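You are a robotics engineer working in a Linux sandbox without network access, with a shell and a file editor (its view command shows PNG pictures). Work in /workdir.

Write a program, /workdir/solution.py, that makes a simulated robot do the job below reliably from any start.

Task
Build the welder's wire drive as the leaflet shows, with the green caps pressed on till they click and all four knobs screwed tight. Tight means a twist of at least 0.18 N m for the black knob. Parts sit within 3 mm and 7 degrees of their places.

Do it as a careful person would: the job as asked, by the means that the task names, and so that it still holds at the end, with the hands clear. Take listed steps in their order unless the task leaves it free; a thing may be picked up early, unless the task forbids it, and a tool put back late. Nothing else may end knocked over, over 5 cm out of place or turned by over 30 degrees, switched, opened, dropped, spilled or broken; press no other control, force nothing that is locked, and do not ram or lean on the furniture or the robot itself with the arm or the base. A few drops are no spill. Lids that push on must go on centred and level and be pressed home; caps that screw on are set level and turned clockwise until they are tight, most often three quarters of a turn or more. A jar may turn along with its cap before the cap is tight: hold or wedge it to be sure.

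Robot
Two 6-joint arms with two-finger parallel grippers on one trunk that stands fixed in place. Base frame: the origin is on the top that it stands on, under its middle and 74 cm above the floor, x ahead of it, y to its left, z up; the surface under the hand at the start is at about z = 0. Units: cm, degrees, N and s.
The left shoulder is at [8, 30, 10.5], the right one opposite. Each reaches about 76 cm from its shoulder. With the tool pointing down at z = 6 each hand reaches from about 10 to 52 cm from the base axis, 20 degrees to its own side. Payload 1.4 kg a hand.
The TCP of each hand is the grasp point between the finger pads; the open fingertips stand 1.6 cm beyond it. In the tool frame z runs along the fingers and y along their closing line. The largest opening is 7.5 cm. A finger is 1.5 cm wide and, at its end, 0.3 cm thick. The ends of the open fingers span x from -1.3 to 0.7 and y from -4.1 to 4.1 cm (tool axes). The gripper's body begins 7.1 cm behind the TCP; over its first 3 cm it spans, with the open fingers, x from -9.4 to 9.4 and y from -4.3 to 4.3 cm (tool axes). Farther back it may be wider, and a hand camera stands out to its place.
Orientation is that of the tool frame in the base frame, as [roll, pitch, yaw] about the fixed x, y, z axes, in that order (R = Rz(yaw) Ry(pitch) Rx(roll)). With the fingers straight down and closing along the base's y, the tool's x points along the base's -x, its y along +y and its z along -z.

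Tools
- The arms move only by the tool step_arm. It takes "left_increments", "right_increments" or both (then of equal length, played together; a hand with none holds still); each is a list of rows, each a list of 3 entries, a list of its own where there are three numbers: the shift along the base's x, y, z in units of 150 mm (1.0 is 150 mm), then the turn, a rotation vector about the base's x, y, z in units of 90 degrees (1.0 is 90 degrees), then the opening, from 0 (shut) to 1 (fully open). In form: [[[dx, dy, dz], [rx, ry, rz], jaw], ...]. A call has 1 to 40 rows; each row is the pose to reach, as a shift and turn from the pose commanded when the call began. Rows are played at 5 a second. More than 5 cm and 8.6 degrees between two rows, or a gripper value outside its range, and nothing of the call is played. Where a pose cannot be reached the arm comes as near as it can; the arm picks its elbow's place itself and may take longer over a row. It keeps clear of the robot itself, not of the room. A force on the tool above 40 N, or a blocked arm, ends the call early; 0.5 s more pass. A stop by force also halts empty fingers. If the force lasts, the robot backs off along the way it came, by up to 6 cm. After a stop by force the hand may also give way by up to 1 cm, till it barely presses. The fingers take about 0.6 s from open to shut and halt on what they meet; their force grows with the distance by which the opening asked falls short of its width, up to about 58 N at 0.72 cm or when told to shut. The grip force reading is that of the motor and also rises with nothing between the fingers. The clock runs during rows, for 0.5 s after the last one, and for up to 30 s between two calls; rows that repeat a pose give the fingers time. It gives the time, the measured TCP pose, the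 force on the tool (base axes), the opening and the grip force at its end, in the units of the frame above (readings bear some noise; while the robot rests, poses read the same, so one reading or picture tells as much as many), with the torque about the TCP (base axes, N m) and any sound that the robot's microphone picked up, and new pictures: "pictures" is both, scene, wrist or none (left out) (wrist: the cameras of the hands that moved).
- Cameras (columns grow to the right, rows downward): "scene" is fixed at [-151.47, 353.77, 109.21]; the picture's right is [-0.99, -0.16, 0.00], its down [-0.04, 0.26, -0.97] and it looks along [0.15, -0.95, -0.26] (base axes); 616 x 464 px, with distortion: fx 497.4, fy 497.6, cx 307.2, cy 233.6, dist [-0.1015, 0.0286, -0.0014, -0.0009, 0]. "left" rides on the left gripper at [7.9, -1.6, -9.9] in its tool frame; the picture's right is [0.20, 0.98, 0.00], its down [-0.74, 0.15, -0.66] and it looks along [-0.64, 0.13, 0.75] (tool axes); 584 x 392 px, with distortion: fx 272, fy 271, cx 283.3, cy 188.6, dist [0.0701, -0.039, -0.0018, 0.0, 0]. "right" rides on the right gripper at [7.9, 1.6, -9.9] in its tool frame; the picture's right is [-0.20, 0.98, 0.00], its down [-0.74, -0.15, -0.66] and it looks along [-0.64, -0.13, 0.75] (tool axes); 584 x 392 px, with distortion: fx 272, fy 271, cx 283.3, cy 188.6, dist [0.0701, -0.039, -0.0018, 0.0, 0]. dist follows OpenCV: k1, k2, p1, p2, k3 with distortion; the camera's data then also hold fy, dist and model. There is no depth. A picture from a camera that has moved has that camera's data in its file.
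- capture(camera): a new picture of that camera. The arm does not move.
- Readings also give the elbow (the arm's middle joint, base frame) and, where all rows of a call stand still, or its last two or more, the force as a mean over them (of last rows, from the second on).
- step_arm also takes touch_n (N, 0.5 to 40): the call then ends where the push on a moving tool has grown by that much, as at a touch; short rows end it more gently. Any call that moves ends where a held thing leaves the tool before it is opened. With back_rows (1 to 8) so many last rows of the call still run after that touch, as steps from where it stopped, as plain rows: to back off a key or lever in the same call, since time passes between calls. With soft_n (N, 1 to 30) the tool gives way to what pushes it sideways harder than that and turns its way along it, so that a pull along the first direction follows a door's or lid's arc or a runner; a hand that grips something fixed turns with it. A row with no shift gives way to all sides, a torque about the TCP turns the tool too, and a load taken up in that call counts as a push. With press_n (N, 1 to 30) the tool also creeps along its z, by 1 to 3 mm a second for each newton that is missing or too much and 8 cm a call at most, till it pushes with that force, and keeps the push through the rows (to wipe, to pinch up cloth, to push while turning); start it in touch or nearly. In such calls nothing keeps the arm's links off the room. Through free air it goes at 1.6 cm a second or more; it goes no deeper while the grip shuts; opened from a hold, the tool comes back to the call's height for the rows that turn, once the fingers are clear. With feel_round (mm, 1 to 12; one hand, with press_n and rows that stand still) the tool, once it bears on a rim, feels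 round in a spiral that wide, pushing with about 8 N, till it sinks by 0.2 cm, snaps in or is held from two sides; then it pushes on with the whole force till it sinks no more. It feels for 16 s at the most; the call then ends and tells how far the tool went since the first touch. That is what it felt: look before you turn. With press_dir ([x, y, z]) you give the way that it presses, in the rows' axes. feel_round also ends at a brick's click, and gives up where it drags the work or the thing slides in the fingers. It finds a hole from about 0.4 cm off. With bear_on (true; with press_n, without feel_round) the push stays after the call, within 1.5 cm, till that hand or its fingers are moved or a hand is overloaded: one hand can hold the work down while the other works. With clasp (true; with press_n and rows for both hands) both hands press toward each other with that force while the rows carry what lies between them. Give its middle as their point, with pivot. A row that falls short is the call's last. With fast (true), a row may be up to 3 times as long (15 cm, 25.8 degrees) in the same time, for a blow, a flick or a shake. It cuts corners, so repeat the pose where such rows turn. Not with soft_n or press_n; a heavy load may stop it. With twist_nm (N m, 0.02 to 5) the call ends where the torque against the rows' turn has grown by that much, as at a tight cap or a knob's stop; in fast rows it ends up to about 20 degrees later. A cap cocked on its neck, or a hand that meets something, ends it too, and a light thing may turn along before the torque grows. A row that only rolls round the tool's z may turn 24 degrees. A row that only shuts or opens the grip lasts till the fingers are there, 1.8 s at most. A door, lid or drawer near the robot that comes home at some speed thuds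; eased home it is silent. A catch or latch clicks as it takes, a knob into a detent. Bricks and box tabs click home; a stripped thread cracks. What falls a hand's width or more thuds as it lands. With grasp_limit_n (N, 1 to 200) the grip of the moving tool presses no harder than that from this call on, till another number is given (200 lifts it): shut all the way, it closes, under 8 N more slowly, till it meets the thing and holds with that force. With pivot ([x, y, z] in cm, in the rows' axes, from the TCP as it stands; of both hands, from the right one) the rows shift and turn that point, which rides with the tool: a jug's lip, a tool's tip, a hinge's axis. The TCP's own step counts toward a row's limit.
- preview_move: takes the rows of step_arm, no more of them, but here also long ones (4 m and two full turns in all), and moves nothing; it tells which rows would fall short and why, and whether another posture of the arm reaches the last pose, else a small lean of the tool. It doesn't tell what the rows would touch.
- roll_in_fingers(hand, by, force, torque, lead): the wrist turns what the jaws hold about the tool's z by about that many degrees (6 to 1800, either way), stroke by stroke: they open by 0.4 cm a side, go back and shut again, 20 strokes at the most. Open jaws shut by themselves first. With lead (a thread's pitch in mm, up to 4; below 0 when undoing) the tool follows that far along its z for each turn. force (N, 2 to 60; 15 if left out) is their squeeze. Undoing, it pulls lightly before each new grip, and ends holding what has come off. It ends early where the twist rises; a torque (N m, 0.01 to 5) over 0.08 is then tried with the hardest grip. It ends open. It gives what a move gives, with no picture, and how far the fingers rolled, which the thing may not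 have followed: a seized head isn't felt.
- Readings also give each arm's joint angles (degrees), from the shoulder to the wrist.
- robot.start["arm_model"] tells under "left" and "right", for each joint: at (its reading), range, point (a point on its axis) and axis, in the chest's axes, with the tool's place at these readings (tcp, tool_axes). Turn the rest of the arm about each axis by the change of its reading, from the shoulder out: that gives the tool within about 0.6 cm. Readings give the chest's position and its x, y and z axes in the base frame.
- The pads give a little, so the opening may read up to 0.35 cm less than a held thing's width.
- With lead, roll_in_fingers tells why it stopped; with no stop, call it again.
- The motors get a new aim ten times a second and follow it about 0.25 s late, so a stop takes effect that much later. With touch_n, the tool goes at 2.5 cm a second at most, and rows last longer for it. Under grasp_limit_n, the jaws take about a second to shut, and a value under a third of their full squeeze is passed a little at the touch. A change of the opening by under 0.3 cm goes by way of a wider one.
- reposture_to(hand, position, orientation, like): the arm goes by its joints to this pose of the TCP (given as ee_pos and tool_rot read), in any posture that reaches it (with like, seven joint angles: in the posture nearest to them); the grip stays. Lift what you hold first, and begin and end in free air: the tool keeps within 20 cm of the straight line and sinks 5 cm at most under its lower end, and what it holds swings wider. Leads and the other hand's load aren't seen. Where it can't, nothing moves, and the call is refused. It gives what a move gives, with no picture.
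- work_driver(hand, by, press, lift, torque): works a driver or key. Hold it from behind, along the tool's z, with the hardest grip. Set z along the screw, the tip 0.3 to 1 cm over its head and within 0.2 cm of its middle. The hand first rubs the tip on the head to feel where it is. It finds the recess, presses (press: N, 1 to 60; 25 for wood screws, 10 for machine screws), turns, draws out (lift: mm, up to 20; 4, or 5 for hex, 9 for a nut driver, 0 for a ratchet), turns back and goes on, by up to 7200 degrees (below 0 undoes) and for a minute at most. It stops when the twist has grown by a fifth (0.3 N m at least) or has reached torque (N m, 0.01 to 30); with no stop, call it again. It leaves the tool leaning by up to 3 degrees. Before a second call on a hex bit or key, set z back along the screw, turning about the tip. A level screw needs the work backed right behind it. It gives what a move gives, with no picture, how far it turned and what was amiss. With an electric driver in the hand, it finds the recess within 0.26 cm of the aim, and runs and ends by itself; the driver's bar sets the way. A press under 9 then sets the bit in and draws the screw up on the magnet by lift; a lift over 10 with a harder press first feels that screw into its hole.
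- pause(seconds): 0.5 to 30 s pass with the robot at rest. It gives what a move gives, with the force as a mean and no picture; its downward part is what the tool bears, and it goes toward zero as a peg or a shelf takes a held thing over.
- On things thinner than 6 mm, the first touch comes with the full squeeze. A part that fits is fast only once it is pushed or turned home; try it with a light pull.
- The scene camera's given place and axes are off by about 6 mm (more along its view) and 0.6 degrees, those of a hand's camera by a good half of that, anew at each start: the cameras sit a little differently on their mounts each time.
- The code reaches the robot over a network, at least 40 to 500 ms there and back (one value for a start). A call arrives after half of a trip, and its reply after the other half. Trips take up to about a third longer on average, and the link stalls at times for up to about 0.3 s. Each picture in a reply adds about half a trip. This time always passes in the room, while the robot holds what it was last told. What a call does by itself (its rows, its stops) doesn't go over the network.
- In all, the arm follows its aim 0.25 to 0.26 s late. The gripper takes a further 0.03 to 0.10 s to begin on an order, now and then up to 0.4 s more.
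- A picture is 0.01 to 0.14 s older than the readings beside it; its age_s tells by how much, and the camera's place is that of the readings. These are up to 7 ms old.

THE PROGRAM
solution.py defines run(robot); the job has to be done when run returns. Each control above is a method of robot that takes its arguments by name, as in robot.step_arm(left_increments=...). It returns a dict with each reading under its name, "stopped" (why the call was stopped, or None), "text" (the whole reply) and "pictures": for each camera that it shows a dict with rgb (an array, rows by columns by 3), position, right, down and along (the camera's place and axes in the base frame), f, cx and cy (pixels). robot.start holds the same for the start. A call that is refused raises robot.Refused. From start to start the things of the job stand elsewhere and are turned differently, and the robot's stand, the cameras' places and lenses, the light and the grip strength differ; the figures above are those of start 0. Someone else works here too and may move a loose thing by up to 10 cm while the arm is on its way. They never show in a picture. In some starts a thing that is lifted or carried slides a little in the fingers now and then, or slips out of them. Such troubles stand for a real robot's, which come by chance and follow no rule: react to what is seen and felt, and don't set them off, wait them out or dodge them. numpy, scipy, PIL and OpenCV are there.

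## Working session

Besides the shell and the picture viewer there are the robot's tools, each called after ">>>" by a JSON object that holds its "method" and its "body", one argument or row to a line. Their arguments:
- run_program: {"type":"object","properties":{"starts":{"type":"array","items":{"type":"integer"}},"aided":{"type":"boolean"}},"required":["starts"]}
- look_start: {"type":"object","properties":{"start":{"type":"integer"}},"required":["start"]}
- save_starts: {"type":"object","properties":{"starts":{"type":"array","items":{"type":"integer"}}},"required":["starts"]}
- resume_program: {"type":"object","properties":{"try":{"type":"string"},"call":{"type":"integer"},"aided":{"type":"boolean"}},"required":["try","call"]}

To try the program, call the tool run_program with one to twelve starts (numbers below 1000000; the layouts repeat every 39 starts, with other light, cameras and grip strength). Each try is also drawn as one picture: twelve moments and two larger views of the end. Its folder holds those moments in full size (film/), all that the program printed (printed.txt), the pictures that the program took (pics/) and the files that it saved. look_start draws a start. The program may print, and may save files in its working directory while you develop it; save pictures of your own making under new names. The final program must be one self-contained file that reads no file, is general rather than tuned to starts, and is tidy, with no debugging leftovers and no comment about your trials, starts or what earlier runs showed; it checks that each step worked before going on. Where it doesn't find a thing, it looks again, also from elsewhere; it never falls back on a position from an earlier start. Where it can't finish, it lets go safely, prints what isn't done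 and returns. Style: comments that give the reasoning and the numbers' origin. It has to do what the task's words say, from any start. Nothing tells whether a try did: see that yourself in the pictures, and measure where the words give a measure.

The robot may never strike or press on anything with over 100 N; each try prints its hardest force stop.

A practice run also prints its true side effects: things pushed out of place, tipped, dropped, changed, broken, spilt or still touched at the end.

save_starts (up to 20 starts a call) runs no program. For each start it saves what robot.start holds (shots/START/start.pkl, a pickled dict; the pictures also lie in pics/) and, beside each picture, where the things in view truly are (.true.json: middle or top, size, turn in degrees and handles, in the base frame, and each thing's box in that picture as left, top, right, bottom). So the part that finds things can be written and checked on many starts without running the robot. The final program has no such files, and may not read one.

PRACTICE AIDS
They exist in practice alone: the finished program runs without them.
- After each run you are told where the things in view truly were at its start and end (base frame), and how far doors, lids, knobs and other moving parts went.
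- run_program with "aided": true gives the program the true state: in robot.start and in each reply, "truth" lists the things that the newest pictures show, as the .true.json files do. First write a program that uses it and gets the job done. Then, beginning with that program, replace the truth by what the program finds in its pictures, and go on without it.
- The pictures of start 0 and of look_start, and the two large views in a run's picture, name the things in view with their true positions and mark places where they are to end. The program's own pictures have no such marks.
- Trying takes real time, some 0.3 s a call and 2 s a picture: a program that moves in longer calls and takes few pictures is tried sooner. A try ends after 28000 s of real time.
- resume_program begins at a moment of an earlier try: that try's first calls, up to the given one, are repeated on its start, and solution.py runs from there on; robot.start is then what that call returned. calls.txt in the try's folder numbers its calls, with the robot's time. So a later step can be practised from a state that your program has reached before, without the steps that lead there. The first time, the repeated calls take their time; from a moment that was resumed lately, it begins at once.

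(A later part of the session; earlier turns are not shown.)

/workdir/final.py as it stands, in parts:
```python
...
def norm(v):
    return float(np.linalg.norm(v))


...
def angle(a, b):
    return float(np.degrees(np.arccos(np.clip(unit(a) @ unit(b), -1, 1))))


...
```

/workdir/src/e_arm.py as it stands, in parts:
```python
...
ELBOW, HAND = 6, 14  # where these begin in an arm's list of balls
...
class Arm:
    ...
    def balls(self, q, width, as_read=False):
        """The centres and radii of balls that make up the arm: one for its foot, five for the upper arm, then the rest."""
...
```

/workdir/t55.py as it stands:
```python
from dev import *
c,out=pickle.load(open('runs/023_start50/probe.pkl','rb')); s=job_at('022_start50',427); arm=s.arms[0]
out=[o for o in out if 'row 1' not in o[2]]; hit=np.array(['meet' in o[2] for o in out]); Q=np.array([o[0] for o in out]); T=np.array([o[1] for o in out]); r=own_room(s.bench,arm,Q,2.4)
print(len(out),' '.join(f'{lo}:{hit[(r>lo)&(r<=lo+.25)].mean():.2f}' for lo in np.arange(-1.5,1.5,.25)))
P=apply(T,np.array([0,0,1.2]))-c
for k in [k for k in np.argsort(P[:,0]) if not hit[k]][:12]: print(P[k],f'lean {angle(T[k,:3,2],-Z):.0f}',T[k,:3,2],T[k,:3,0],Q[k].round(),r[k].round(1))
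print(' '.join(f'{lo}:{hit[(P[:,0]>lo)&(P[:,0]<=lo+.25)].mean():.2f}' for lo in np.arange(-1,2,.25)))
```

```bash
cd /workdir && cat >> t55.py <<'EOF'
print()
for k in np.argsort(np.linalg.norm(P*[1,1,.5],axis=1))[:60]:
    if not hit[k]: print(P[k],f'lean {angle(T[k,:3,2],-Z):.0f}',Q[k].round(),r[k].round(1))
for w in (2.4,3.6):
    pts,rad=arm.balls(Q,w,as_read=True); pts,rad=pts[:,HAND:],rad[HAND:]; R=[]
    for a,h,x in itertools.product(np.arange(5,8.6,.5),np.arange(-1,4.1,.5),(5,5.5,6,6.5)):
        d=(np.linalg.norm(pts-np.stack([x+0*pts[...,0],np.clip(pts[...,1],-30-a,-30+a),h+0*pts[...,0]],-1),axis=2)-rad).min(1); o=np.argsort(d); e=np.cumsum(~hit[o])+hit.sum()-np.cumsum(hit[o]); R.append((e.min(),a,h,x,d[o][e.argmin()].round(2),'capsule'))
        d=(np.linalg.norm(pts-[x,-30-a,h],axis=2)-rad).min(1); o=np.argsort(d); e=np.cumsum(~hit[o])+hit.sum()-np.cumsum(hit[o]); R.append((e.min(),a,h,x,d[o][e.argmin()].round(2),'ball'))
    print(w,[tuple(map(str,x)) for x in sorted(R)[:4]])
EOF
python t55.py | tail -n +16
```

```text
[ 0.38  0.18 -0.07] lean 45 [-66.  16. 131.  75.  75. -58.] -0.1
[0.32 0.36 0.16] lean 35 [-59.  12. 133.  70.  88. -12.] -1.3
[ 0.53 -0.08  0.3 ] lean 12 [-41. -17. 145.  64.  92. -35.] -0.1
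[ 0.39  0.39 -0.47] lean 30 [-37.   3. 139.  68.  91. -45.] -0.4
[ 0.61 -0.08  0.09] lean 38 [-38.  11. 134.  69. 107.  25.] -1.1
[0.65 0.16 0.42] lean 30 [-64.   1. 137.  70.  77. -47.] 0.1
[ 0.48 -0.56 -0.37] lean 15 [-31. -16. 147.  62.  97. -38.] -0.5
[ 0.64 -0.33  0.8 ] lean 26 [-34.  -1. 138.  69.  95. -37.] -0.4
[ 0.6  -0.57 -0.25] lean 32 [-54.   9. 134.  69.  85. -39.] 0.3
[ 0.68 -0.47  0.37] lean 0 [-45. -32. 149.  62.  90. -37.] -0.1
2.4 [('119', '7.0', '4.0', '6.5', '3.7', 'capsule'), ('120', '7.0', '4.0', '5.5', '4.64', 'capsule'), ('121', '6.5', '4.0', '5.5', '4.72', 'capsule'), ('121', '6.5', '4.0', '6', '4.28', 'capsule')]
3.6 [('140', '6.5', '4.0', '6.5', '3.55', 'capsule'), ('142', '6.0', '4.0', '5', '5.05', 'capsule'), ('142', '6.5', '4.0', '6', '4.03', 'capsule'), ('143', '5.5', '4.0', '5', '5.09', 'ball')]
```

```bash
cd /workdir && wc -l src/* && cat src/h_ways.py && cat src/i_grasps.py
```

```text
   157 src/a_geom.py
    88 src/b_shape.py
   164 src/c_models.py
   209 src/d_view.py
   230 src/e_arm.py
   160 src/f_find.py
   256 src/g_bench.py
    86 src/h_ways.py
   188 src/i_grasps.py
   126 src/j_job.py
    34 src/k_seats.py
   311 src/l_fitter.py
   134 src/m_run.py
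    36 src/x_basic.py
    71 src/x_dev.py
     6 src/x_full.py
    16 src/x_prev.py
    12 src/x_prev2.py
    16 src/x_probe.py
    16 src/x_rub.py
     7 src/x_run10.py
    18 src/x_run11.py
    59 src/x_run12.py
    39 src/x_run13.py
    51 src/x_run8.py
    17 src/x_run9.py
     6 src/x_survey.py
  2513 total


# ----------------------------------------------------------------------------
# Planning: ways through free air, and places to look from.
# ----------------------------------------------------------------------------
PARK = np.array([0, -29, 84, 50, 90, 0.0])  # joint angles with the hand high up and drawn in
STRETCHED = 40  # with the elbow straighter than this, the calibration is off by a cm or more


@functools.lru_cache(maxsize=None)
def trunk_balls(other):
    """The feet of the arms and of the mast between them, that mast, and the other arm, which is parked whenever this one works."""
    feet = np.vstack([box([x], side * other.model.base[1] + np.array([-y, y]), [z])
                      for side in (1, -1) for x, y, z in ((6, 6.9, 3), (2.6, 4.4, 0.5))] + [circle(1.3, 1.7, 4)])
    mast = box([-1.5], [0], np.arange(7, 60, 4))
    points, radii = other.balls(PARK, 7, as_read=True)
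    return np.vstack([feet, mast, points[radii > 1]]), np.r_[[4.4] * len(feet), [3.9] * len(mast), radii[radii > 1] + 1.5]


def own_room(bench, arm, postures, width):
    """The clearance from the rest of the robot, which it guards by its readings. The sizes are fitted to its refusals."""
    points, radii = arm.balls(postures, width + 1.2, as_read=True)
    trunk, sizes = trunk_balls(bench.arms[arm is bench.arms[0]])
    rest = np.hstack([points[:, :4], np.broadcast_to(trunk, (len(points), *trunk.shape))])
    moving = np.r_[ELBOW + 2:HAND, HAND:len(radii) - COARSE:3, -COARSE:0]  # a third of the fine finger balls will do
    apart = np.array([cdist(one[moving], other) for one, other in zip(points, rest)])
    return (apart - radii[moving, None] - np.r_[radii[:4], sizes]).min((1, 2))


def free_room(bench, arm, postures, width):
    """The least clearance of the arm, and of what it holds, in each posture."""
    points, radii = arm.bulk(postures, round(width))
    if arm.held:
        load = apply(arm.calibration.forward(postures) @ inv(arm.hold), arm.held.shape.corners[::5])
        points, radii = np.hstack([points, load]), np.r_[radii, np.zeros(load.shape[1])]
    room = np.minimum(bench.clearance(points, reach=8), bench.floor.above_ground(points)) - radii
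    return np.minimum(room.min(1), own_room(bench, arm, postures, round(width)) + 0.5)


def plan_way(bench, arm, end, width, room=2.5):
    """The corners of a short way to a posture that keeps `room` from everything, except near its ends.

    The wrist cannot keep the fingers upright high above the table, so the way rises at the shoulder.
    """
    start, rise = arm.aim, -np.eye(6)[1]
    ways = [[start + a * rise, end + b * rise, end] for a, b in sorted(itertools.product((0, 7, 15, 26), repeat=2), key=sum)]
    for a, b, drawn_in in itertools.product((7, 18), (7, 18), ((10, 65, 80), (-15, 60, 65))):
        ways.append([start + a * rise, *(np.r_[q[0], drawn_in, 90, q[5] / 2] for q in (start, end)), end + b * rise, end])
    shortfalls = []
    for way in ways:
        postures = np.vstack([np.linspace(a, b, int(abs((b - a) / [3, 3, 3, 6, 6, 12]).max()) + 2)
                              for a, b in zip([start] + way, way)])
        clear, tips = free_room(bench, arm, postures, width), arm.model.forward(postures)[:, :3, 3]
        wanted = np.min([clear[n] - 0.4 + 0.25 * np.linalg.norm(tips - tips[n], axis=1) for n in (0, -1)], 0)
        shortfalls.append((np.minimum(wanted, room) - clear).max() + 99 * (arm.model.margin(np.array(way[1:])).min() < 0))
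        if shortfalls[-1] <= 0:
            return way
    if min(shortfalls) > 0.6 * room and end is not PARK:
        raise Trouble(f"no free way for the {arm.name} arm")
    return ways[np.argmin(shortfalls)]


def viewpoints(bench, arm, points, weights, distances, chance, room=3.0):
    """Random free postures that look at these points, with how well each sees each point (0 for not at all)."""
    count = 1500
    aims = points[chance.choice(len(points), count, p=weights / weights.sum())]
    leans = np.c_[heading(aims - arm.base), -chance.uniform(-10, 55, count), chance.normal(0, 12, count)]
    tools = np.tile(np.eye(4), (count, 1, 1))
    tools[:, :3, :3] = (Rotation.from_euler("ZYX", leans, degrees=True).as_matrix() @ DOWN
                        @ Rotation.from_rotvec(np.outer(chance.uniform(-115, 115, count), Z), degrees=True).as_matrix())
    # The aim goes into that half of the picture which the fingers leave free.
    ahead = apply(arm.mount, np.outer(chance.uniform(*distances, count), unit((0, -0.22, 1))))
    tools[:, :3, 3] = aims - apply(tools, ahead[:, None])[:, 0]
    postures = arm.calibration.inverse(tools)
    steep = unit(apply(tools, arm.mount[:3, 3]) - aims)[:, 2] > 0.55
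    chosen = np.flatnonzero((arm.model.margin(postures) > 4) & steep & (postures[:, 2] > STRETCHED))[:120]
    if len(chosen):
        chosen = chosen[free_room(bench, arm, postures[chosen], arm.opening) > room][:50]
    fingers = gripper(round(arm.opening), arm.mirror), np.eye(4)
    free = ~grown(np.pad(arm.view.seen_from(arm.mount).silhouette(*fingers)[1:-1, 1:-1], 1, constant_values=True), 14)
    result = []
    for n in chosen:
        view = arm.view.seen_from(tools[n] @ arm.mount)
        shown = view.sample(free, points, False) & view.shows(points, [(BULK, bench.body, 0)])
        result.append((postures[n], shown * np.minimum(distances[0] * 1.3 / np.linalg.norm(points - view.eye, axis=1), 1) ** 3))
    return result


# ----------------------------------------------------------------------------
# Planning: how to hold a part, and by way of which places on the table it gets to its seat.
# ----------------------------------------------------------------------------
HOVER = 4.5  # the hand waits this far behind a grasp, where its camera sees the whole part
LIFT = 1.2  # a part waits this far above its post or frame
HOP = 2.0  # the cost of picking a part up once more; all other costs are weighed against this


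def backed(tool, distance):
    return shifted(tool, -distance * tool[..., :3, 2])


class Holds:
    """All holds in which only the pads touch a kind of part. Each is the tool's pose in the part's frame."""

    def __init__(self, kind):
        found = []
        for point, line, width, (x, depth), risk in PINCHES[kind] + [(*pinch, (0, 0.35), 3) for pinch in MAKESHIFTS.get(kind, [])]:
            balls = np.vstack([hand_balls(width + extra) for extra in (0.3, 1.5)])
            for y, pitch in itertools.product([line, -line][:1 + (len(likenesses(kind)) == 1)], np.arange(0, 360, 7.5)):
                z = rot(y, pitch) @ (Y if y[2] else -Z)
                hold = pose(np.c_[np.cross(y, z), y, z], point) @ pose(None, (-x, 0, depth - TIP))
                if (SHAPES[kind].distance(apply(hold, balls[:, :3])) > balls[:, 3]).all():
                    found.append((hold, width, risk, balls))
        self.poses, self.widths, self.risks, balls = map(np.array, zip(*found))
        self.grasps = likenesses(kind)[:, None] @ self.poses
        ups = (rests(kind)[:, None, None] @ self.grasps)[..., 2, :]
        heights = np.einsum("rlhi,hbi->rlhb", ups[..., :3], balls[..., :3]) + ups[..., 3:]
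        self.above_table = (heights > 1.3 * balls[..., 3]).all(-1)
        # A part let go with a tilt of up to 15 degrees falls into its rest, so one hold can stand in for its neighbours.
        y, z = self.poses[:, :3, 1], self.poses[:, :3, 2]
        tilts = np.degrees(np.arccos(np.clip(z @ z.T, -1, 1)))
        self.swaps = np.where((y @ y.T > 0.99) & (self.risks == self.risks[:, None]) & (tilts < 16), (tilts / 9) ** 2, np.inf)


holds = functools.lru_cache(maxsize=None)(Holds)


def tightness(slack):
    """The cost of having only this share of the room that is wanted."""
    return np.where(slack > 0.1, np.maximum(1.6 / (abs(slack) + 0.1) - 0.5, 0), np.inf)


def strain(arm, tools, lift, fussy=False):
    """The cost of tool poses for their lean, their reach and the nearness of joint limits, on the way there too."""
    postures = arm.calibration.inverse(np.array([tools, shifted(tools, lift * Z), backed(tools, HOVER * (not fussy))]), rough=True)
    lean = np.degrees(np.arccos(np.clip(-tools[..., 2, 2], -1, 1))) / 47  # a little beyond this the camera grazes the table
    far = np.maximum(np.linalg.norm(tools[..., :2, 3] - arm.base[:2], axis=-1) - 35, 0) / 25
    stretch = np.maximum(STRETCHED - postures[..., 2].min(0), 0) / 9
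    return tightness(arm.model.margin(postures).min(0) / 11) + lean ** 8 + stretch ** 2 + (lean ** 2 + far ** 2) * (1 + 5 * fussy)


def crowding(bench, arm, tools, opening, part, hover=0.0):
    """The cost of tool poses for the nearness of other things, and of poses that went wrong.

    The hand's corners stand out of its balls, so coarser balls want more room.
    """
    postures = arm.calibration.inverse(tools)
    points, radii = arm.bulk(postures, round(opening, 1))
    room = bench.clearance(points, part, reach=7) - radii - np.minimum(0.3 * radii, 0.35)
    own = np.minimum(*(own_room(bench, arm, q, round(opening)) for q in (postures, arm.calibration.inverse(backed(tools, hover)))))
    sunk = np.maximum((1.3 * radii - bench.floor.above_ground(points, margin=0.5)) * (1 + radii), 0).max(1)
    shy = sum(5 * np.exp(-np.sum(((tools - tool) * [1.6, 1.6, 1.6, 0.3]) ** 2, (1, 2))) for tool in bench.mishaps)
    return (tightness((room / np.minimum(0.2 + 0.25 * radii, 0.7)).min(1)) + tightness(own - 0.5)
            + np.where(sunk < 0.9, 7 * sunk, np.inf) + shy)


def stance(bench, arm, part, T, hold, width, lift, fussy=False):
    """The cost, tool pose and opening of the best way to have a part at the pose T in this hold."""
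    tools = T @ likenesses(part.kind) @ hold
    costs, options = strain(arm, tools, lift, fussy), [(np.inf, None, None)]
    tools, costs = tools[costs < np.inf], costs[costs < np.inf]
    for extra, risk in ([(0.6, 0)] if fussy else [(1.5, 0), (0.8, 1.2)]) if len(tools) else []:
        total = costs + risk + crowding(bench, arm, tools, width + extra, part, HOVER * (not fussy))
        options.append((total.min(), tools[total.argmin()], width + extra))
    return min(options, key=lambda option: option[0])


def stroke(bench, arms, knob, opening):
    """The arm that can turn a knob farthest in one go, and its tool poses, clockwise. Far out, a slight lean helps."""
    # With the tips 3.1 cm above the plate, the pads cover the knob's lobes all its way down.
    pinch, options = apply(bench.body, apply(inv(bench.body), knob.middle) * [1, 1, 0] + 3.5 * Z), []
    for arm, lean in itertools.product(arms, (0, 2, 4, 6)):
        tools = pose(rot(unit(np.cross(pinch - arm.base, Z)), lean), pinch) @ spins(-8, -360) @ pose(DOWN, (TIP - 0.4) * Z)
        free = arm.model.margin(arm.calibration.inverse(tools)) > 3
        if free.any():
            free &= crowding(bench, arm, tools, opening - 0.4, knob) < np.inf
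            order = np.roll(np.arange(len(free)), -np.argmin(free))
            longest = max(np.split(order, np.flatnonzero(~free[order])), key=len)[1:]
            options.append((len(longest) * (1 - lean / 9), arm, tools[longest]))
    merit, arm, tools = max(options, key=lambda option: option[0], default=(0, None, None))
    if merit < 2.5:
        raise Trouble("no hand can turn the knob")
    return arm, tools


def places(bench, arms, part):
    """Poses in which a part could be set down on free, even ground near each arm and between them, with their rests."""
    floor, radius = bench.floor, part.shape.radius
    even = (abs(floor.board) > radius + 1.5) & (depth_in(floor.unknown) < -radius - 2) & (CELLS[..., 0] > 10)
    cells = (CELLS + BOARD_HEIGHT * (floor.board > 0)[..., None] * Z)[::5, ::5][even[::5, ::5]]
    room = np.min([bench.clearance(cells + z * Z, part, reach=10) for z in (1, 6)], 0)
    awkward = [np.maximum(abs(np.linalg.norm(cells - arm.base, axis=1) - 30) - 5, 0) / 3 for arm in arms]
    spots = []
    for drawback in awkward + [sum(awkward)]:
        merit = np.minimum(room, 9) - drawback - 99 * (room < radius + 2)
        for _ in range(3 if len(cells) else 0):
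            spots.append(np.argmax(merit))
            merit[np.linalg.norm(cells - cells[spots[-1]], axis=1) < 9] -= 20
    found = [(pose(None, cells[spot]) @ spin @ rest, n) for spot in set(spots) for n, rest in enumerate(rests(part.kind))
             for spin in spins(360 if part.kind in ROUND and abs(rest[2, 2]) > 0.9 else 45)]
    return [np.array(column) for column in zip(*found)] if found else (np.zeros((0, 4, 4)), np.zeros(0, int))


def least_strain(arms, kind, poses, allowed, lift, fussy=False):
    """The strain of the best likeness, for each pose of a part, each arm and each hold."""
    grasps = holds(kind).grasps
    at, like, hold = np.nonzero(allowed & (np.einsum("pi,lhi->plh", poses[:, 2, :3], grasps[..., :3, 2]) < -0.48))
    costs = np.full((len(poses), len(arms), grasps.shape[1]), np.inf)
    for n, arm in enumerate(arms):
        np.minimum.at(costs[:, n], (at, hold), strain(arm, poses[at] @ grasps[like, hold], lift, fussy))
    return costs


class Route:
    """The cheapest way of a part to its seat, or with no seat just into a hand.

    Stops on the table pass it to the other hand or set it upright. The first hop is made by `arm`, which opens to
    `opening` and takes the part in `hold`, where it is `width` wide. It lets go at the pose `drop`, where the part
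    then has the pose `stop`. Both are None if there is no stop.
    """

    def __init__(self, bench, arms, part, seat):
        self.bench, self.arms, self.part, self.seat, self.stances = bench, arms, part, seat, {}
        # The measured height is less sure than that the part lies on the table or on a board.
        bottom = apply(part.T, part.shape.corners)[:, 2].min()
        level = bottom if bottom > 1.6 else BOARD_HEIGHT * (bottom > BOARD_HEIGHT / 2)
        # The nodes: the seat, where the part lies, and then the stops.
        self.poses = np.array([seat.pose(bench.body) if seat else part.T, shifted(part.T, (level - bottom) * Z)])
        self.costs, risks = least_strain(arms, part.kind, self.poses, True, 1), holds(part.kind).risks
        self.costs[0] = least_strain(arms, part.kind, self.poses[:1], risks < 3, seat.entry + LIFT, fussy=True) if seat else 0
        self.cost = self.solve()
        if seat and self.cost >= self.costs[0].min() + self.costs[1].min() + 2 * HOP + 0.5:
            poses, numbers = places(bench, arms, part)
            self.poses = np.vstack([self.poses, poses])
            self.costs = np.vstack([self.costs, least_strain(arms, part.kind, poses, holds(part.kind).above_table[numbers], 3)])
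            self.cost = self.solve()

    def stance(self, node, arm, hold):
        if node == 0 and not self.seat:
            return 0, None, None
        held, lift = holds(self.part.kind), self.seat.entry + LIFT if node == 0 else 1 if node == 1 else 3
        return stance(self.bench, self.arms[arm], self.part, self.poses[node], held.poses[hold], held.widths[hold], lift, node == 0)

    def solve(self):
        """Find the best way by strain alone, add the crowding along it, which is slow to reckon, and repeat until it stays best."""
        held = holds(self.part.kind)
        for _ in range(400):
            value = np.full(len(self.poses), np.inf)
            seating = self.costs[0] + np.where(held.risks < 3, 3 * held.risks, np.inf)
            for _ in range(5):
                arriving = self.costs + value[:, None, None]
                arriving[1] = np.inf
                stopping = arriving.min(0)[:, None] + held.swaps
                leaving = self.costs + np.minimum(seating, stopping.min(2)) + held.risks + HOP
                value[1:] = leaving[1:].min((1, 2))
            if value[1] == np.inf:
                break
            way, node = [], 1
            while node and len(way) < 10:
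                arm, hold = np.unravel_index(leaving[node].argmin(), leaving[node].shape)
                swap = stopping[arm, hold].argmin()
                direct = seating[arm, hold] <= stopping[arm, hold, swap]
                way += [(node, arm, hold), (0, arm, hold) if direct else (arriving[:, arm, swap].argmin(), arm, swap)]
                node = way[-1][0]
            if all(key in self.stances for key in way):
                (_, arm, hold), (node, _, _) = way[:2]
                self.arm, self.width = self.arms[arm], held.widths[hold]
                _, tool, self.opening = self.stances[way[0]]
                self.hold = inv(self.poses[1]) @ tool
                self.stop, self.drop = (self.poses[node], self.stances[way[1]][1]) if node else (None, None)
                return value[1]
            for key in set(way) - set(self.stances):
                self.stances[key] = self.stance(*key)
                self.costs[key] = self.stances[key][0]
        return np.inf
```

```bash
cd /workdir && cat src/c_models.py && cat t53.py t54.py t55.py
```

```text
# ----------------------------------------------------------------------------
# The gripper, measured from its outline in the hand cameras. The left one mirrors the right.
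# ----------------------------------------------------------------------------
BLADE = np.vstack([box((-0.43, 0.63), (0, 0.26), [1.4]), box((-1.53, 0.62), (0, 0.48), [0.24]),
                   box((-2.46, 0.6), (0, 0.71), [-1.15])])
HEEL = np.vstack([BLADE[-4:], (-6.34, 0.35, -4.74), (-4.6, 2.2, -5.5), (-5.1, 1, -6.5)])
FINGERS = {
    1: [BLADE, np.vstack([HEEL, (0.61, 2.51, -5.5), (0.62, 0.43, -6.23), box((-5.1, 0.62), [2.49], [-6.23])]),
        box((-8, -2.8), (0, 2.5), (-7.8, -6.8))],
    -1: [BLADE, np.vstack([HEEL, (0.58, 2.33, -5), (0.36, 0.43, -6.93), box((-5.1, 0.36), [2.52], [-6.93])]),
         box((-1.79, 0.64), (-3.53, 1), (-7.3, -6.46))]}
RAIL = box((-8, 0.23), (-3.61, 3.61), (-9.7, -7.22))
TIP = 1.55  # the fingers touch things a little beyond their outline
COARSE = 19


@functools.lru_cache(maxsize=None)
def gripper(width, mirror):
    """The fingers at an opening, with their rail. Black on black, they show only in outline."""
    solids = [(solid + width / 2 * Y) * [1, side, 1] for side in FINGERS for solid in FINGERS[side]]
    shape = Shape([solid * [1, mirror, 1] for solid in solids + [RAIL]], step=0.3)
    shape.sharp[:] = False
    return shape


@functools.lru_cache(maxsize=None)
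def hand_balls(width, mirror=0):
    """The whole hand as balls (x, y, z, radius): fine ones on the blades, then COARSE ones behind. Found by touching the table."""
    finger = []
    for z in TIP - 0.14, 1.0, 0.55, 0, -0.7, -1.6, -2.8, -4.2, -5.8:
        radius = np.interp(z, (-5.5, -1.15, 1.4), (1.25, 0.36, 0.15))
        back = np.interp(z, (-4.74, -1.15, TIP), (-6.34, -2.46, -0.75))
        finger += [(x, width / 2 + radius, z, radius) for x in np.linspace(back + 1.4 * radius, 0.65 - radius, 4)]
    heels = [(-8.8, side * (width / 2 + 1.2), -6.3, 1.35) for side in (1, -1)]
    rail = [(x, y, -8.3, 1.6) for x in (-7.9, -5.6, -3.2, -0.9) for y in (-2.9, 0, 2.9)]
    motor = [(-4.4, 0, z, 3.1) for z in (-12, -16)]
    camera = [(8.3, 1.7 * mirror, -10.9, 1.8), (5, mirror, -12, 1.6), (1.5, 0, -12.5, 1.6)]
    return np.vstack([finger, np.array(finger) * [1, -1, 1, 1], heels, rail, motor, camera])


# ----------------------------------------------------------------------------
# The drive's body, measured in pictures. Its frame: the middle of the plate's top, x to the back.
# ----------------------------------------------------------------------------
PLATE_HEIGHT = 6.2
DRIVE_POST, PIVOT_POST, PINION_POST = np.array([(-2.44, 3.6, 0), (3.96, 8.21, 0), (-4.96, 0, 0)])
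TENSIONER_FRAME, OUTER_FRAME, MIDDLE_FRAME = np.array([(4.68, 3.6, 0), (-0.54, 8, 0), (-0.54, 0, 0)])
ARM_HEADING = -123.0
SHOULDER, POST_TOP, PINION_POST_TOP = 2.55, 3.64, 2.21
THREAD_START, THREAD_END = 3.08, 2.36  # a knob slips down to the first height and is tight at the second


def ledge(half_length, inner, height):
    """A bar along x at y = inner, whose top slopes inward as a lead-in."""
    return np.vstack([box((-half_length, half_length), [inner], (0, height - 0.16)),
                      box((-half_length, half_length), [inner + 0.27], (0, height))])


def frame(at, half_x, half_y, height):
    bars = [ledge(half_x, half_y - 0.27, height), ledge(half_y, half_x - 0.27, height)]
    return [apply(pose(rot(Z, 90 * n), at), bars[n % 2]) for n in range(4)]


def body_solids():
    side = frame(OUTER_FRAME, 0.95, 1.35, 0.72) + frame(TENSIONER_FRAME, 1.67, 1.16, 0.46)
    for post in DRIVE_POST, PIVOT_POST:
        side += [rod(0.485, 0, SHOULDER, post), rod(0.37, SHOULDER, POST_TOP, post)]
    for turn in 0, 180:
        stop = pose(rot(Z, ARM_HEADING), PIVOT_POST) @ pose(rot(Z, turn), 2.2 * X)
        side.append(apply(stop, ledge(0.4, 0.9, 0.52)))
    middle = [box((-7.96, 7.94), (-10.45, 10.45), (-0.81, -0.1)), rod(0.485, 0, PINION_POST_TOP, PINION_POST)]
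    return middle + frame(MIDDLE_FRAME, 0.95, 1.05, 0.72) + side + [solid * [1, -1, 1] for solid in side]


BODY = Shape(body_solids(), step=0.4)
HOUSING = Shape([box((-6.4, 6.4), (-7.8, 7.8), (-PLATE_HEIGHT, -0.8)), rod(2.22, 6, 11.3, -3.47 * Z, X)], step=2)
BULK = Shape(BODY.solids[:1] + HOUSING.solids, step=2)


# ----------------------------------------------------------------------------
# The parts, measured likewise. Each stands upright on the origin, as it will sit on the body.
# ----------------------------------------------------------------------------
def bore(radius, top):
    return [(circle(radius, top), Z), (circle(radius, 0), -Z)]


def toothed(count, radius):
    root = radius - 0.31
    tooth = np.vstack([box([root - 0.04], (-0.18, 0.18), (0, 1.2)), box([radius], (-0.1, 0.1), (0, 1.2))])
    return [rod(root, 0, 1.2)] + [tooth @ rot(Z, 360 * n / count) for n in range(count)]


def nose(start, end, axis):
    return lathed([(0.28, start), (0.28, end - 0.4), (0.1, end)], 1.82 * Z, axis)


LOBES = (1.41, 1.32, 1.28, 1.32)  # a knob's radius, six times round
SHAPES = {
    "gear": Shape(toothed(24, 2.54), bore(0.55, 1.2)),
    "pinion": Shape(toothed(20, 2.13) + [rod(1.09, 1.2, 2.37)], bore(0.56, 2.37)),
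    "arm": Shape([rod(1.09, 0, 2.39), np.vstack([box([0.5], (-0.8, 0.8), (0, 1.15)), rod(0.8, 0, 1.15, 5.5 * X)]),
                  lathed([(0.4, 1.15), (0.4, 3.18), (0.31, 3.3)], 5.5 * X)], bore(0.57, 2.39)),
    "tensioner": Shape([box((-1.29, 1.29), (-0.78, 0.78), (0, 1.9)), rod(0.22, -2.54, -1.29, 0.72 * Z, X),
                        rod(0.48, 1.29, 2.4, 1.29 * Z, X), rod(0.74, 2.4, 3.12, 1.29 * Z, X)]),
    "yellow": Shape([box((-0.98, 0.98), (-0.59, 0.59), (0.03, 2.68)), rod(0.3, -1.58, -0.98, 1.82 * Z, X), nose(0.98, 2.42, X)]),
    "orange": Shape([box((-0.67, 0.67), (-0.59, 0.59), (0, 2.69)), nose(0.67, 1.48, X), nose(0.67, 1.48, -X)]),
    "steel": Shape([rod(1.84, 0.06, 0.48), rod(1.55, 0.1, 1.1), rod(1.84, 0.77, 1.18)], bore(0.56, 1.18)),
    "roller": Shape([rod(1.5, 0.05, 1.17)], bore(0.46, 1.17)),
    "cap": Shape([lathed([(0.8, 0.03), (0.8, 1.19), (0.4, 1.3)])], bore(0.4, 0)[1:]),
    "knob": Shape([rod(0.87, 0, 0.5), np.vstack([circle(radius, z)[:-1] for radius, z in (
        (1.21, 0.5), (LOBES, 0.68), (LOBES, 1.55), (1.21, 1.8))])], bore(0.41, 1.8) + bore(0.56, 1.8))}
SHAPES["knob"].sharp &= abs(SHAPES["knob"].sides[..., 2]).max(0) > 0.99  # black lobes show only in outline

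KIT = {"pinion": 1, "gear": 2, "arm": 2, "tensioner": 2, "yellow": 2, "orange": 1, "steel": 2, "roller": 2, "cap": 2, "knob": 4}
ROUND = ("gear", "pinion", "steel", "roller", "cap", "knob")
# The sides that can face up when a part lies loose; the first is as it is built in.
UPS = {"gear": [Z], "steel": [Z], "roller": [Z], "pinion": [Z, -Z], "cap": [Z, Y, -Z], "knob": [Z, Y, -Z],
       "orange": [Z, Y, -Z], "yellow": [Z, Y, -Y, -Z], "tensioner": [Z, Y, -Y, -Z], "arm": [Z, Y, -Y, -Z]}
# Where fingers may pinch: (point between them, closing line, width, that point's x on the pad and depth from the tip, cost).
# The heights keep the tips off the floor and above the frames. Pinches along x serve to right a lying part.
PINCHES = {
    **{kind: [(z * Z, Y, width, (0, 0.35), cost) for z, cost in ((0.65, 0), (0.9, 0.4))]
       for kind, width in (("gear", 4.9), ("steel", 3.7), ("roller", 3.0))},
    "pinion": [(0.65 * Z, Y, 4.1, (0, 0.35), 0.1), (1.9 * Z, Y, 2.2, (0, 0.4), 0)],
    "cap": [(0.8 * Z, Y, 1.6, (0, 0.45), 0), (0.9 * Z, Y, 1.6, (0, 0.35), 0.4), (0.5 * Z, Y, 1.6, (0, 0.3), 0.8)],
    "knob": [(1.1 * Z, Y, 2.8, (0, 0.6), 0), (1.1 * Z, Y, 2.8, (0, 0.35), 0.3)],
    "arm": [(1.9 * Z, rot(Z, turn) @ Y, 2.2, (0, 0.45), 0.3) for turn in range(18, 180, 18)] + [(1.5 * Z, Y, 2.2, (0, 0.7), 0)],
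    **{kind: [(z * Z, Y, width, (0, 0.6), 0), (end, X, length, (-0.35, 0.42), 1.5), (end, X, length, (0.3, 0.28), 2.5)]
       for kind, z, width, end, length in (("tensioner", 1.5, 1.6, (0.33, 0, 0.85), 5.7), ("yellow", 1.9, 1.2, (0.48, 0, 1.86), 4.0),
                                           ("orange", 1.9, 1.2, (0, 0, 1.86), 3.0))}}
# More pinches (point, closing line, width), which only serve to get a part out of a tight spot.
MAKESHIFTS = {"yellow": [(0.65 * Z, X, 2.0), (1.35 * Z, Z, 2.7)], "orange": [(0.65 * Z, X, 1.4), (1.35 * Z, Z, 2.7)],
              "tensioner": [(0.95 * Z, Z, 1.9)], "cap": [(0.65 * Z, Z, 1.3)], "knob": [(0.9 * Z, Z, 1.8)],
              "arm": [((3.5, 0, 0.7), Y, 1.6), (1.2 * Z, Z, 2.4)] + [((5.5, 0, 2.7), line, 0.85) for line in circle(1, 0, 16)[:8]]}


@functools.lru_cache(maxsize=None)
def rests(kind):
    """The part's poses at rest on the plane z = 0: on that face of its hull which brings its mass lowest."""
    shape = SHAPES[kind]
    mass = np.average([(s.min(0) + s.max(0)) / 2 for s in shape.solids], 0, [ConvexHull(s).volume for s in shape.solids])
    faces, poses = ConvexHull(shape.corners).equations, []
    for up in UPS[kind]:
        face = max(faces[faces[:, :3] @ up < -0.97], key=lambda face: face @ [*mass, 1])
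        R = swing(up if kind in ROUND else -face[:3], Z)
        poses.append(pose(R, -R @ shape.middle * [1, 1, 0] - (shape.corners @ R[2]).min() * Z))
    return np.array(poses)


def spins(step, span=360):
    return np.array([pose(rot(Z, turn)) for turn in np.arange(0, span, step)])


def likenesses(kind):
    """The turns about its upright axis that leave a part as it was."""
    return spins(15 if kind in ROUND else 180 if kind == "orange" else 360)


def nearest(kind, goal, T):
    """Of all poses in which such a part is at the goal, that nearest to T."""
    if kind in ROUND:
        return pose(swing(T[:3, 2], goal[:3, 2]) @ T[:3, :3], goal[:3, 3])
    return min(goal @ likenesses(kind), key=lambda like: gap(like, T)[1])
"""t53.py run n kind : the most promising grasps and what is against them"""
from dev import *
run,n,kind=sys.argv[1:4]; s=job_at(run,int(n)); b=s.bench; H=holds(kind)
for p in b.loose:
    if p.kind!=kind: continue
    print(p.middle,p.rest,[(a.name,a.base) for a in s.arms]); T=(p.T@H.grasps).reshape(-1,4,4); W=np.tile(H.widths,len(H.grasps)); out=[]
    for a in s.arms:
        q=a.calibration.inverse(T); m=a.model.margin(q); st=strain(a,T,1)
        for k in np.flatnonzero((m>-3)&(T[:,2,2]<-.3)):
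            pts,r=a.bulk(q[k:k+1],round(W[k]+.8,1)); room=((b.clearance(pts,p,7)-r-np.minimum(.3*r,.35)))[0]; sunk=(np.maximum((1.3*r-b.floor.above_ground(pts,.5))*(1+r),0))[0]
            own=[own_room(b,a,a.calibration.inverse(backed(T[k:k+1],h)),round(W[k]+.8))[0] for h in (0,HOVER)]
            out.append((min(room.min()*3,min(own)-.5,.9-sunk.max(),(m[k]-3)/3),f'{a.name[0]} w{W[k]} lean {angle(T[k,:3,2],-Z):.0f} q {q[k].round()} margin {m[k]:.0f} strain {st[k]:.1f} room {room.min():.2f}@{room.argmin()} own {own[0]:.1f} {own[1]:.1f} sunk {sunk.max():.1f}@{sunk.argmax()} {k}',(pts,r,room,sunk)))
    for o in sorted(out,reverse=True)[:5]: print('  ',o[1])
print(a.model.range.tolist())
if os.environ.get('MAP'):
    f=b.floor; im=np.zeros((*f.bare.shape,3),'uint8'); im[f.bare]=(70,110,70); im[f.board>0]=(80,140,180); im[f.blocked>0]=(90,90,90); im[f.tall>0]=(60,60,140); im[f.beyond>0]=(30,30,60); im[f.leaflet>0]=(160,60,160)
    for sh,U in b.things(): im[cells_round(apply(U,sh.corners))]=(255,255,255)
    p=[p for p in b.loose if p.kind==kind][0]; c=np.array(cell_of(p.middle)); ims=[]
    for o in sorted(out,reverse=True)[:3]:
        I=cv2.resize(im[c[0]-70:c[0]+30,c[1]-40:c[1]+60],None,fx=5,fy=5,interpolation=0); pts,r,room,sunk=o[2]
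        for P,R,ro,su in zip(pts[0],r,room,sunk): cv2.circle(I,tuple(int(x) for x in ((P-p.middle)[1::-1]/CELL+[40,70])*5),int(R/CELL*5),(0,0,255) if ro<.1 else (255,0,0) if su>.5 else (0,255,255),1)
        ims.append(I[::-1,::-1])
    cv2.imwrite('pics/m.png',np.hstack(ims))
from dev import *
s=job_at(sys.argv[1],int(sys.argv[2])); seats=s.open_seats(); t0=time.time()
for p in [p for p in s.bench.loose if p.kind==seats[0].kind]:
    r=s.route(p,seats[0]); print(p.kind,p.middle,r.cost); r,p,seat=s.first_move(r,p,seats[0]); print('->',p.kind,p.middle,r.cost,time.time()-t0)
from dev import *
c,out=pickle.load(open('runs/023_start50/probe.pkl','rb')); s=job_at('022_start50',427); arm=s.arms[0]
out=[o for o in out if 'row 1' not in o[2]]; hit=np.array(['meet' in o[2] for o in out]); Q=np.array([o[0] for o in out]); T=np.array([o[1] for o in out]); r=own_room(s.bench,arm,Q,2.4)
print(len(out),' '.join(f'{lo}:{hit[(r>lo)&(r<=lo+.25)].mean():.2f}' for lo in np.arange(-1.5,1.5,.25)))
P=apply(T,np.array([0,0,1.2]))-c
for k in [k for k in np.argsort(P[:,0]) if not hit[k]][:12]: print(P[k],f'lean {angle(T[k,:3,2],-Z):.0f}',T[k,:3,2],T[k,:3,0],Q[k].round(),r[k].round(1))
print(' '.join(f'{lo}:{hit[(P[:,0]>lo)&(P[:,0]<=lo+.25)].mean():.2f}' for lo in np.arange(-1,2,.25)))
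print()
for k in np.argsort(np.linalg.norm(P*[1,1,.5],axis=1))[:60]:
    if not hit[k]: print(P[k],f'lean {angle(T[k,:3,2],-Z):.0f}',Q[k].round(),r[k].round(1))
for w in (2.4,3.6):
    pts,rad=arm.balls(Q,w,as_read=True); pts,rad=pts[:,HAND:],rad[HAND:]; R=[]
    for a,h,x in itertools.product(np.arange(5,8.6,.5),np.arange(-1,4.1,.5),(5,5.5,6,6.5)):
        d=(np.linalg.norm(pts-np.stack([x+0*pts[...,0],np.clip(pts[...,1],-30-a,-30+a),h+0*pts[...,0]],-1),axis=2)-rad).min(1); o=np.argsort(d); e=np.cumsum(~hit[o])+hit.sum()-np.cumsum(hit[o]); R.append((e.min(),a,h,x,d[o][e.argmin()].round(2),'capsule'))
        d=(np.linalg.norm(pts-[x,-30-a,h],axis=2)-rad).min(1); o=np.argsort(d); e=np.cumsum(~hit[o])+hit.sum()-np.cumsum(hit[o]); R.append((e.min(),a,h,x,d[o][e.argmin()].round(2),'ball'))
    print(w,[tuple(map(str,x)) for x in sorted(R)[:4]])
```

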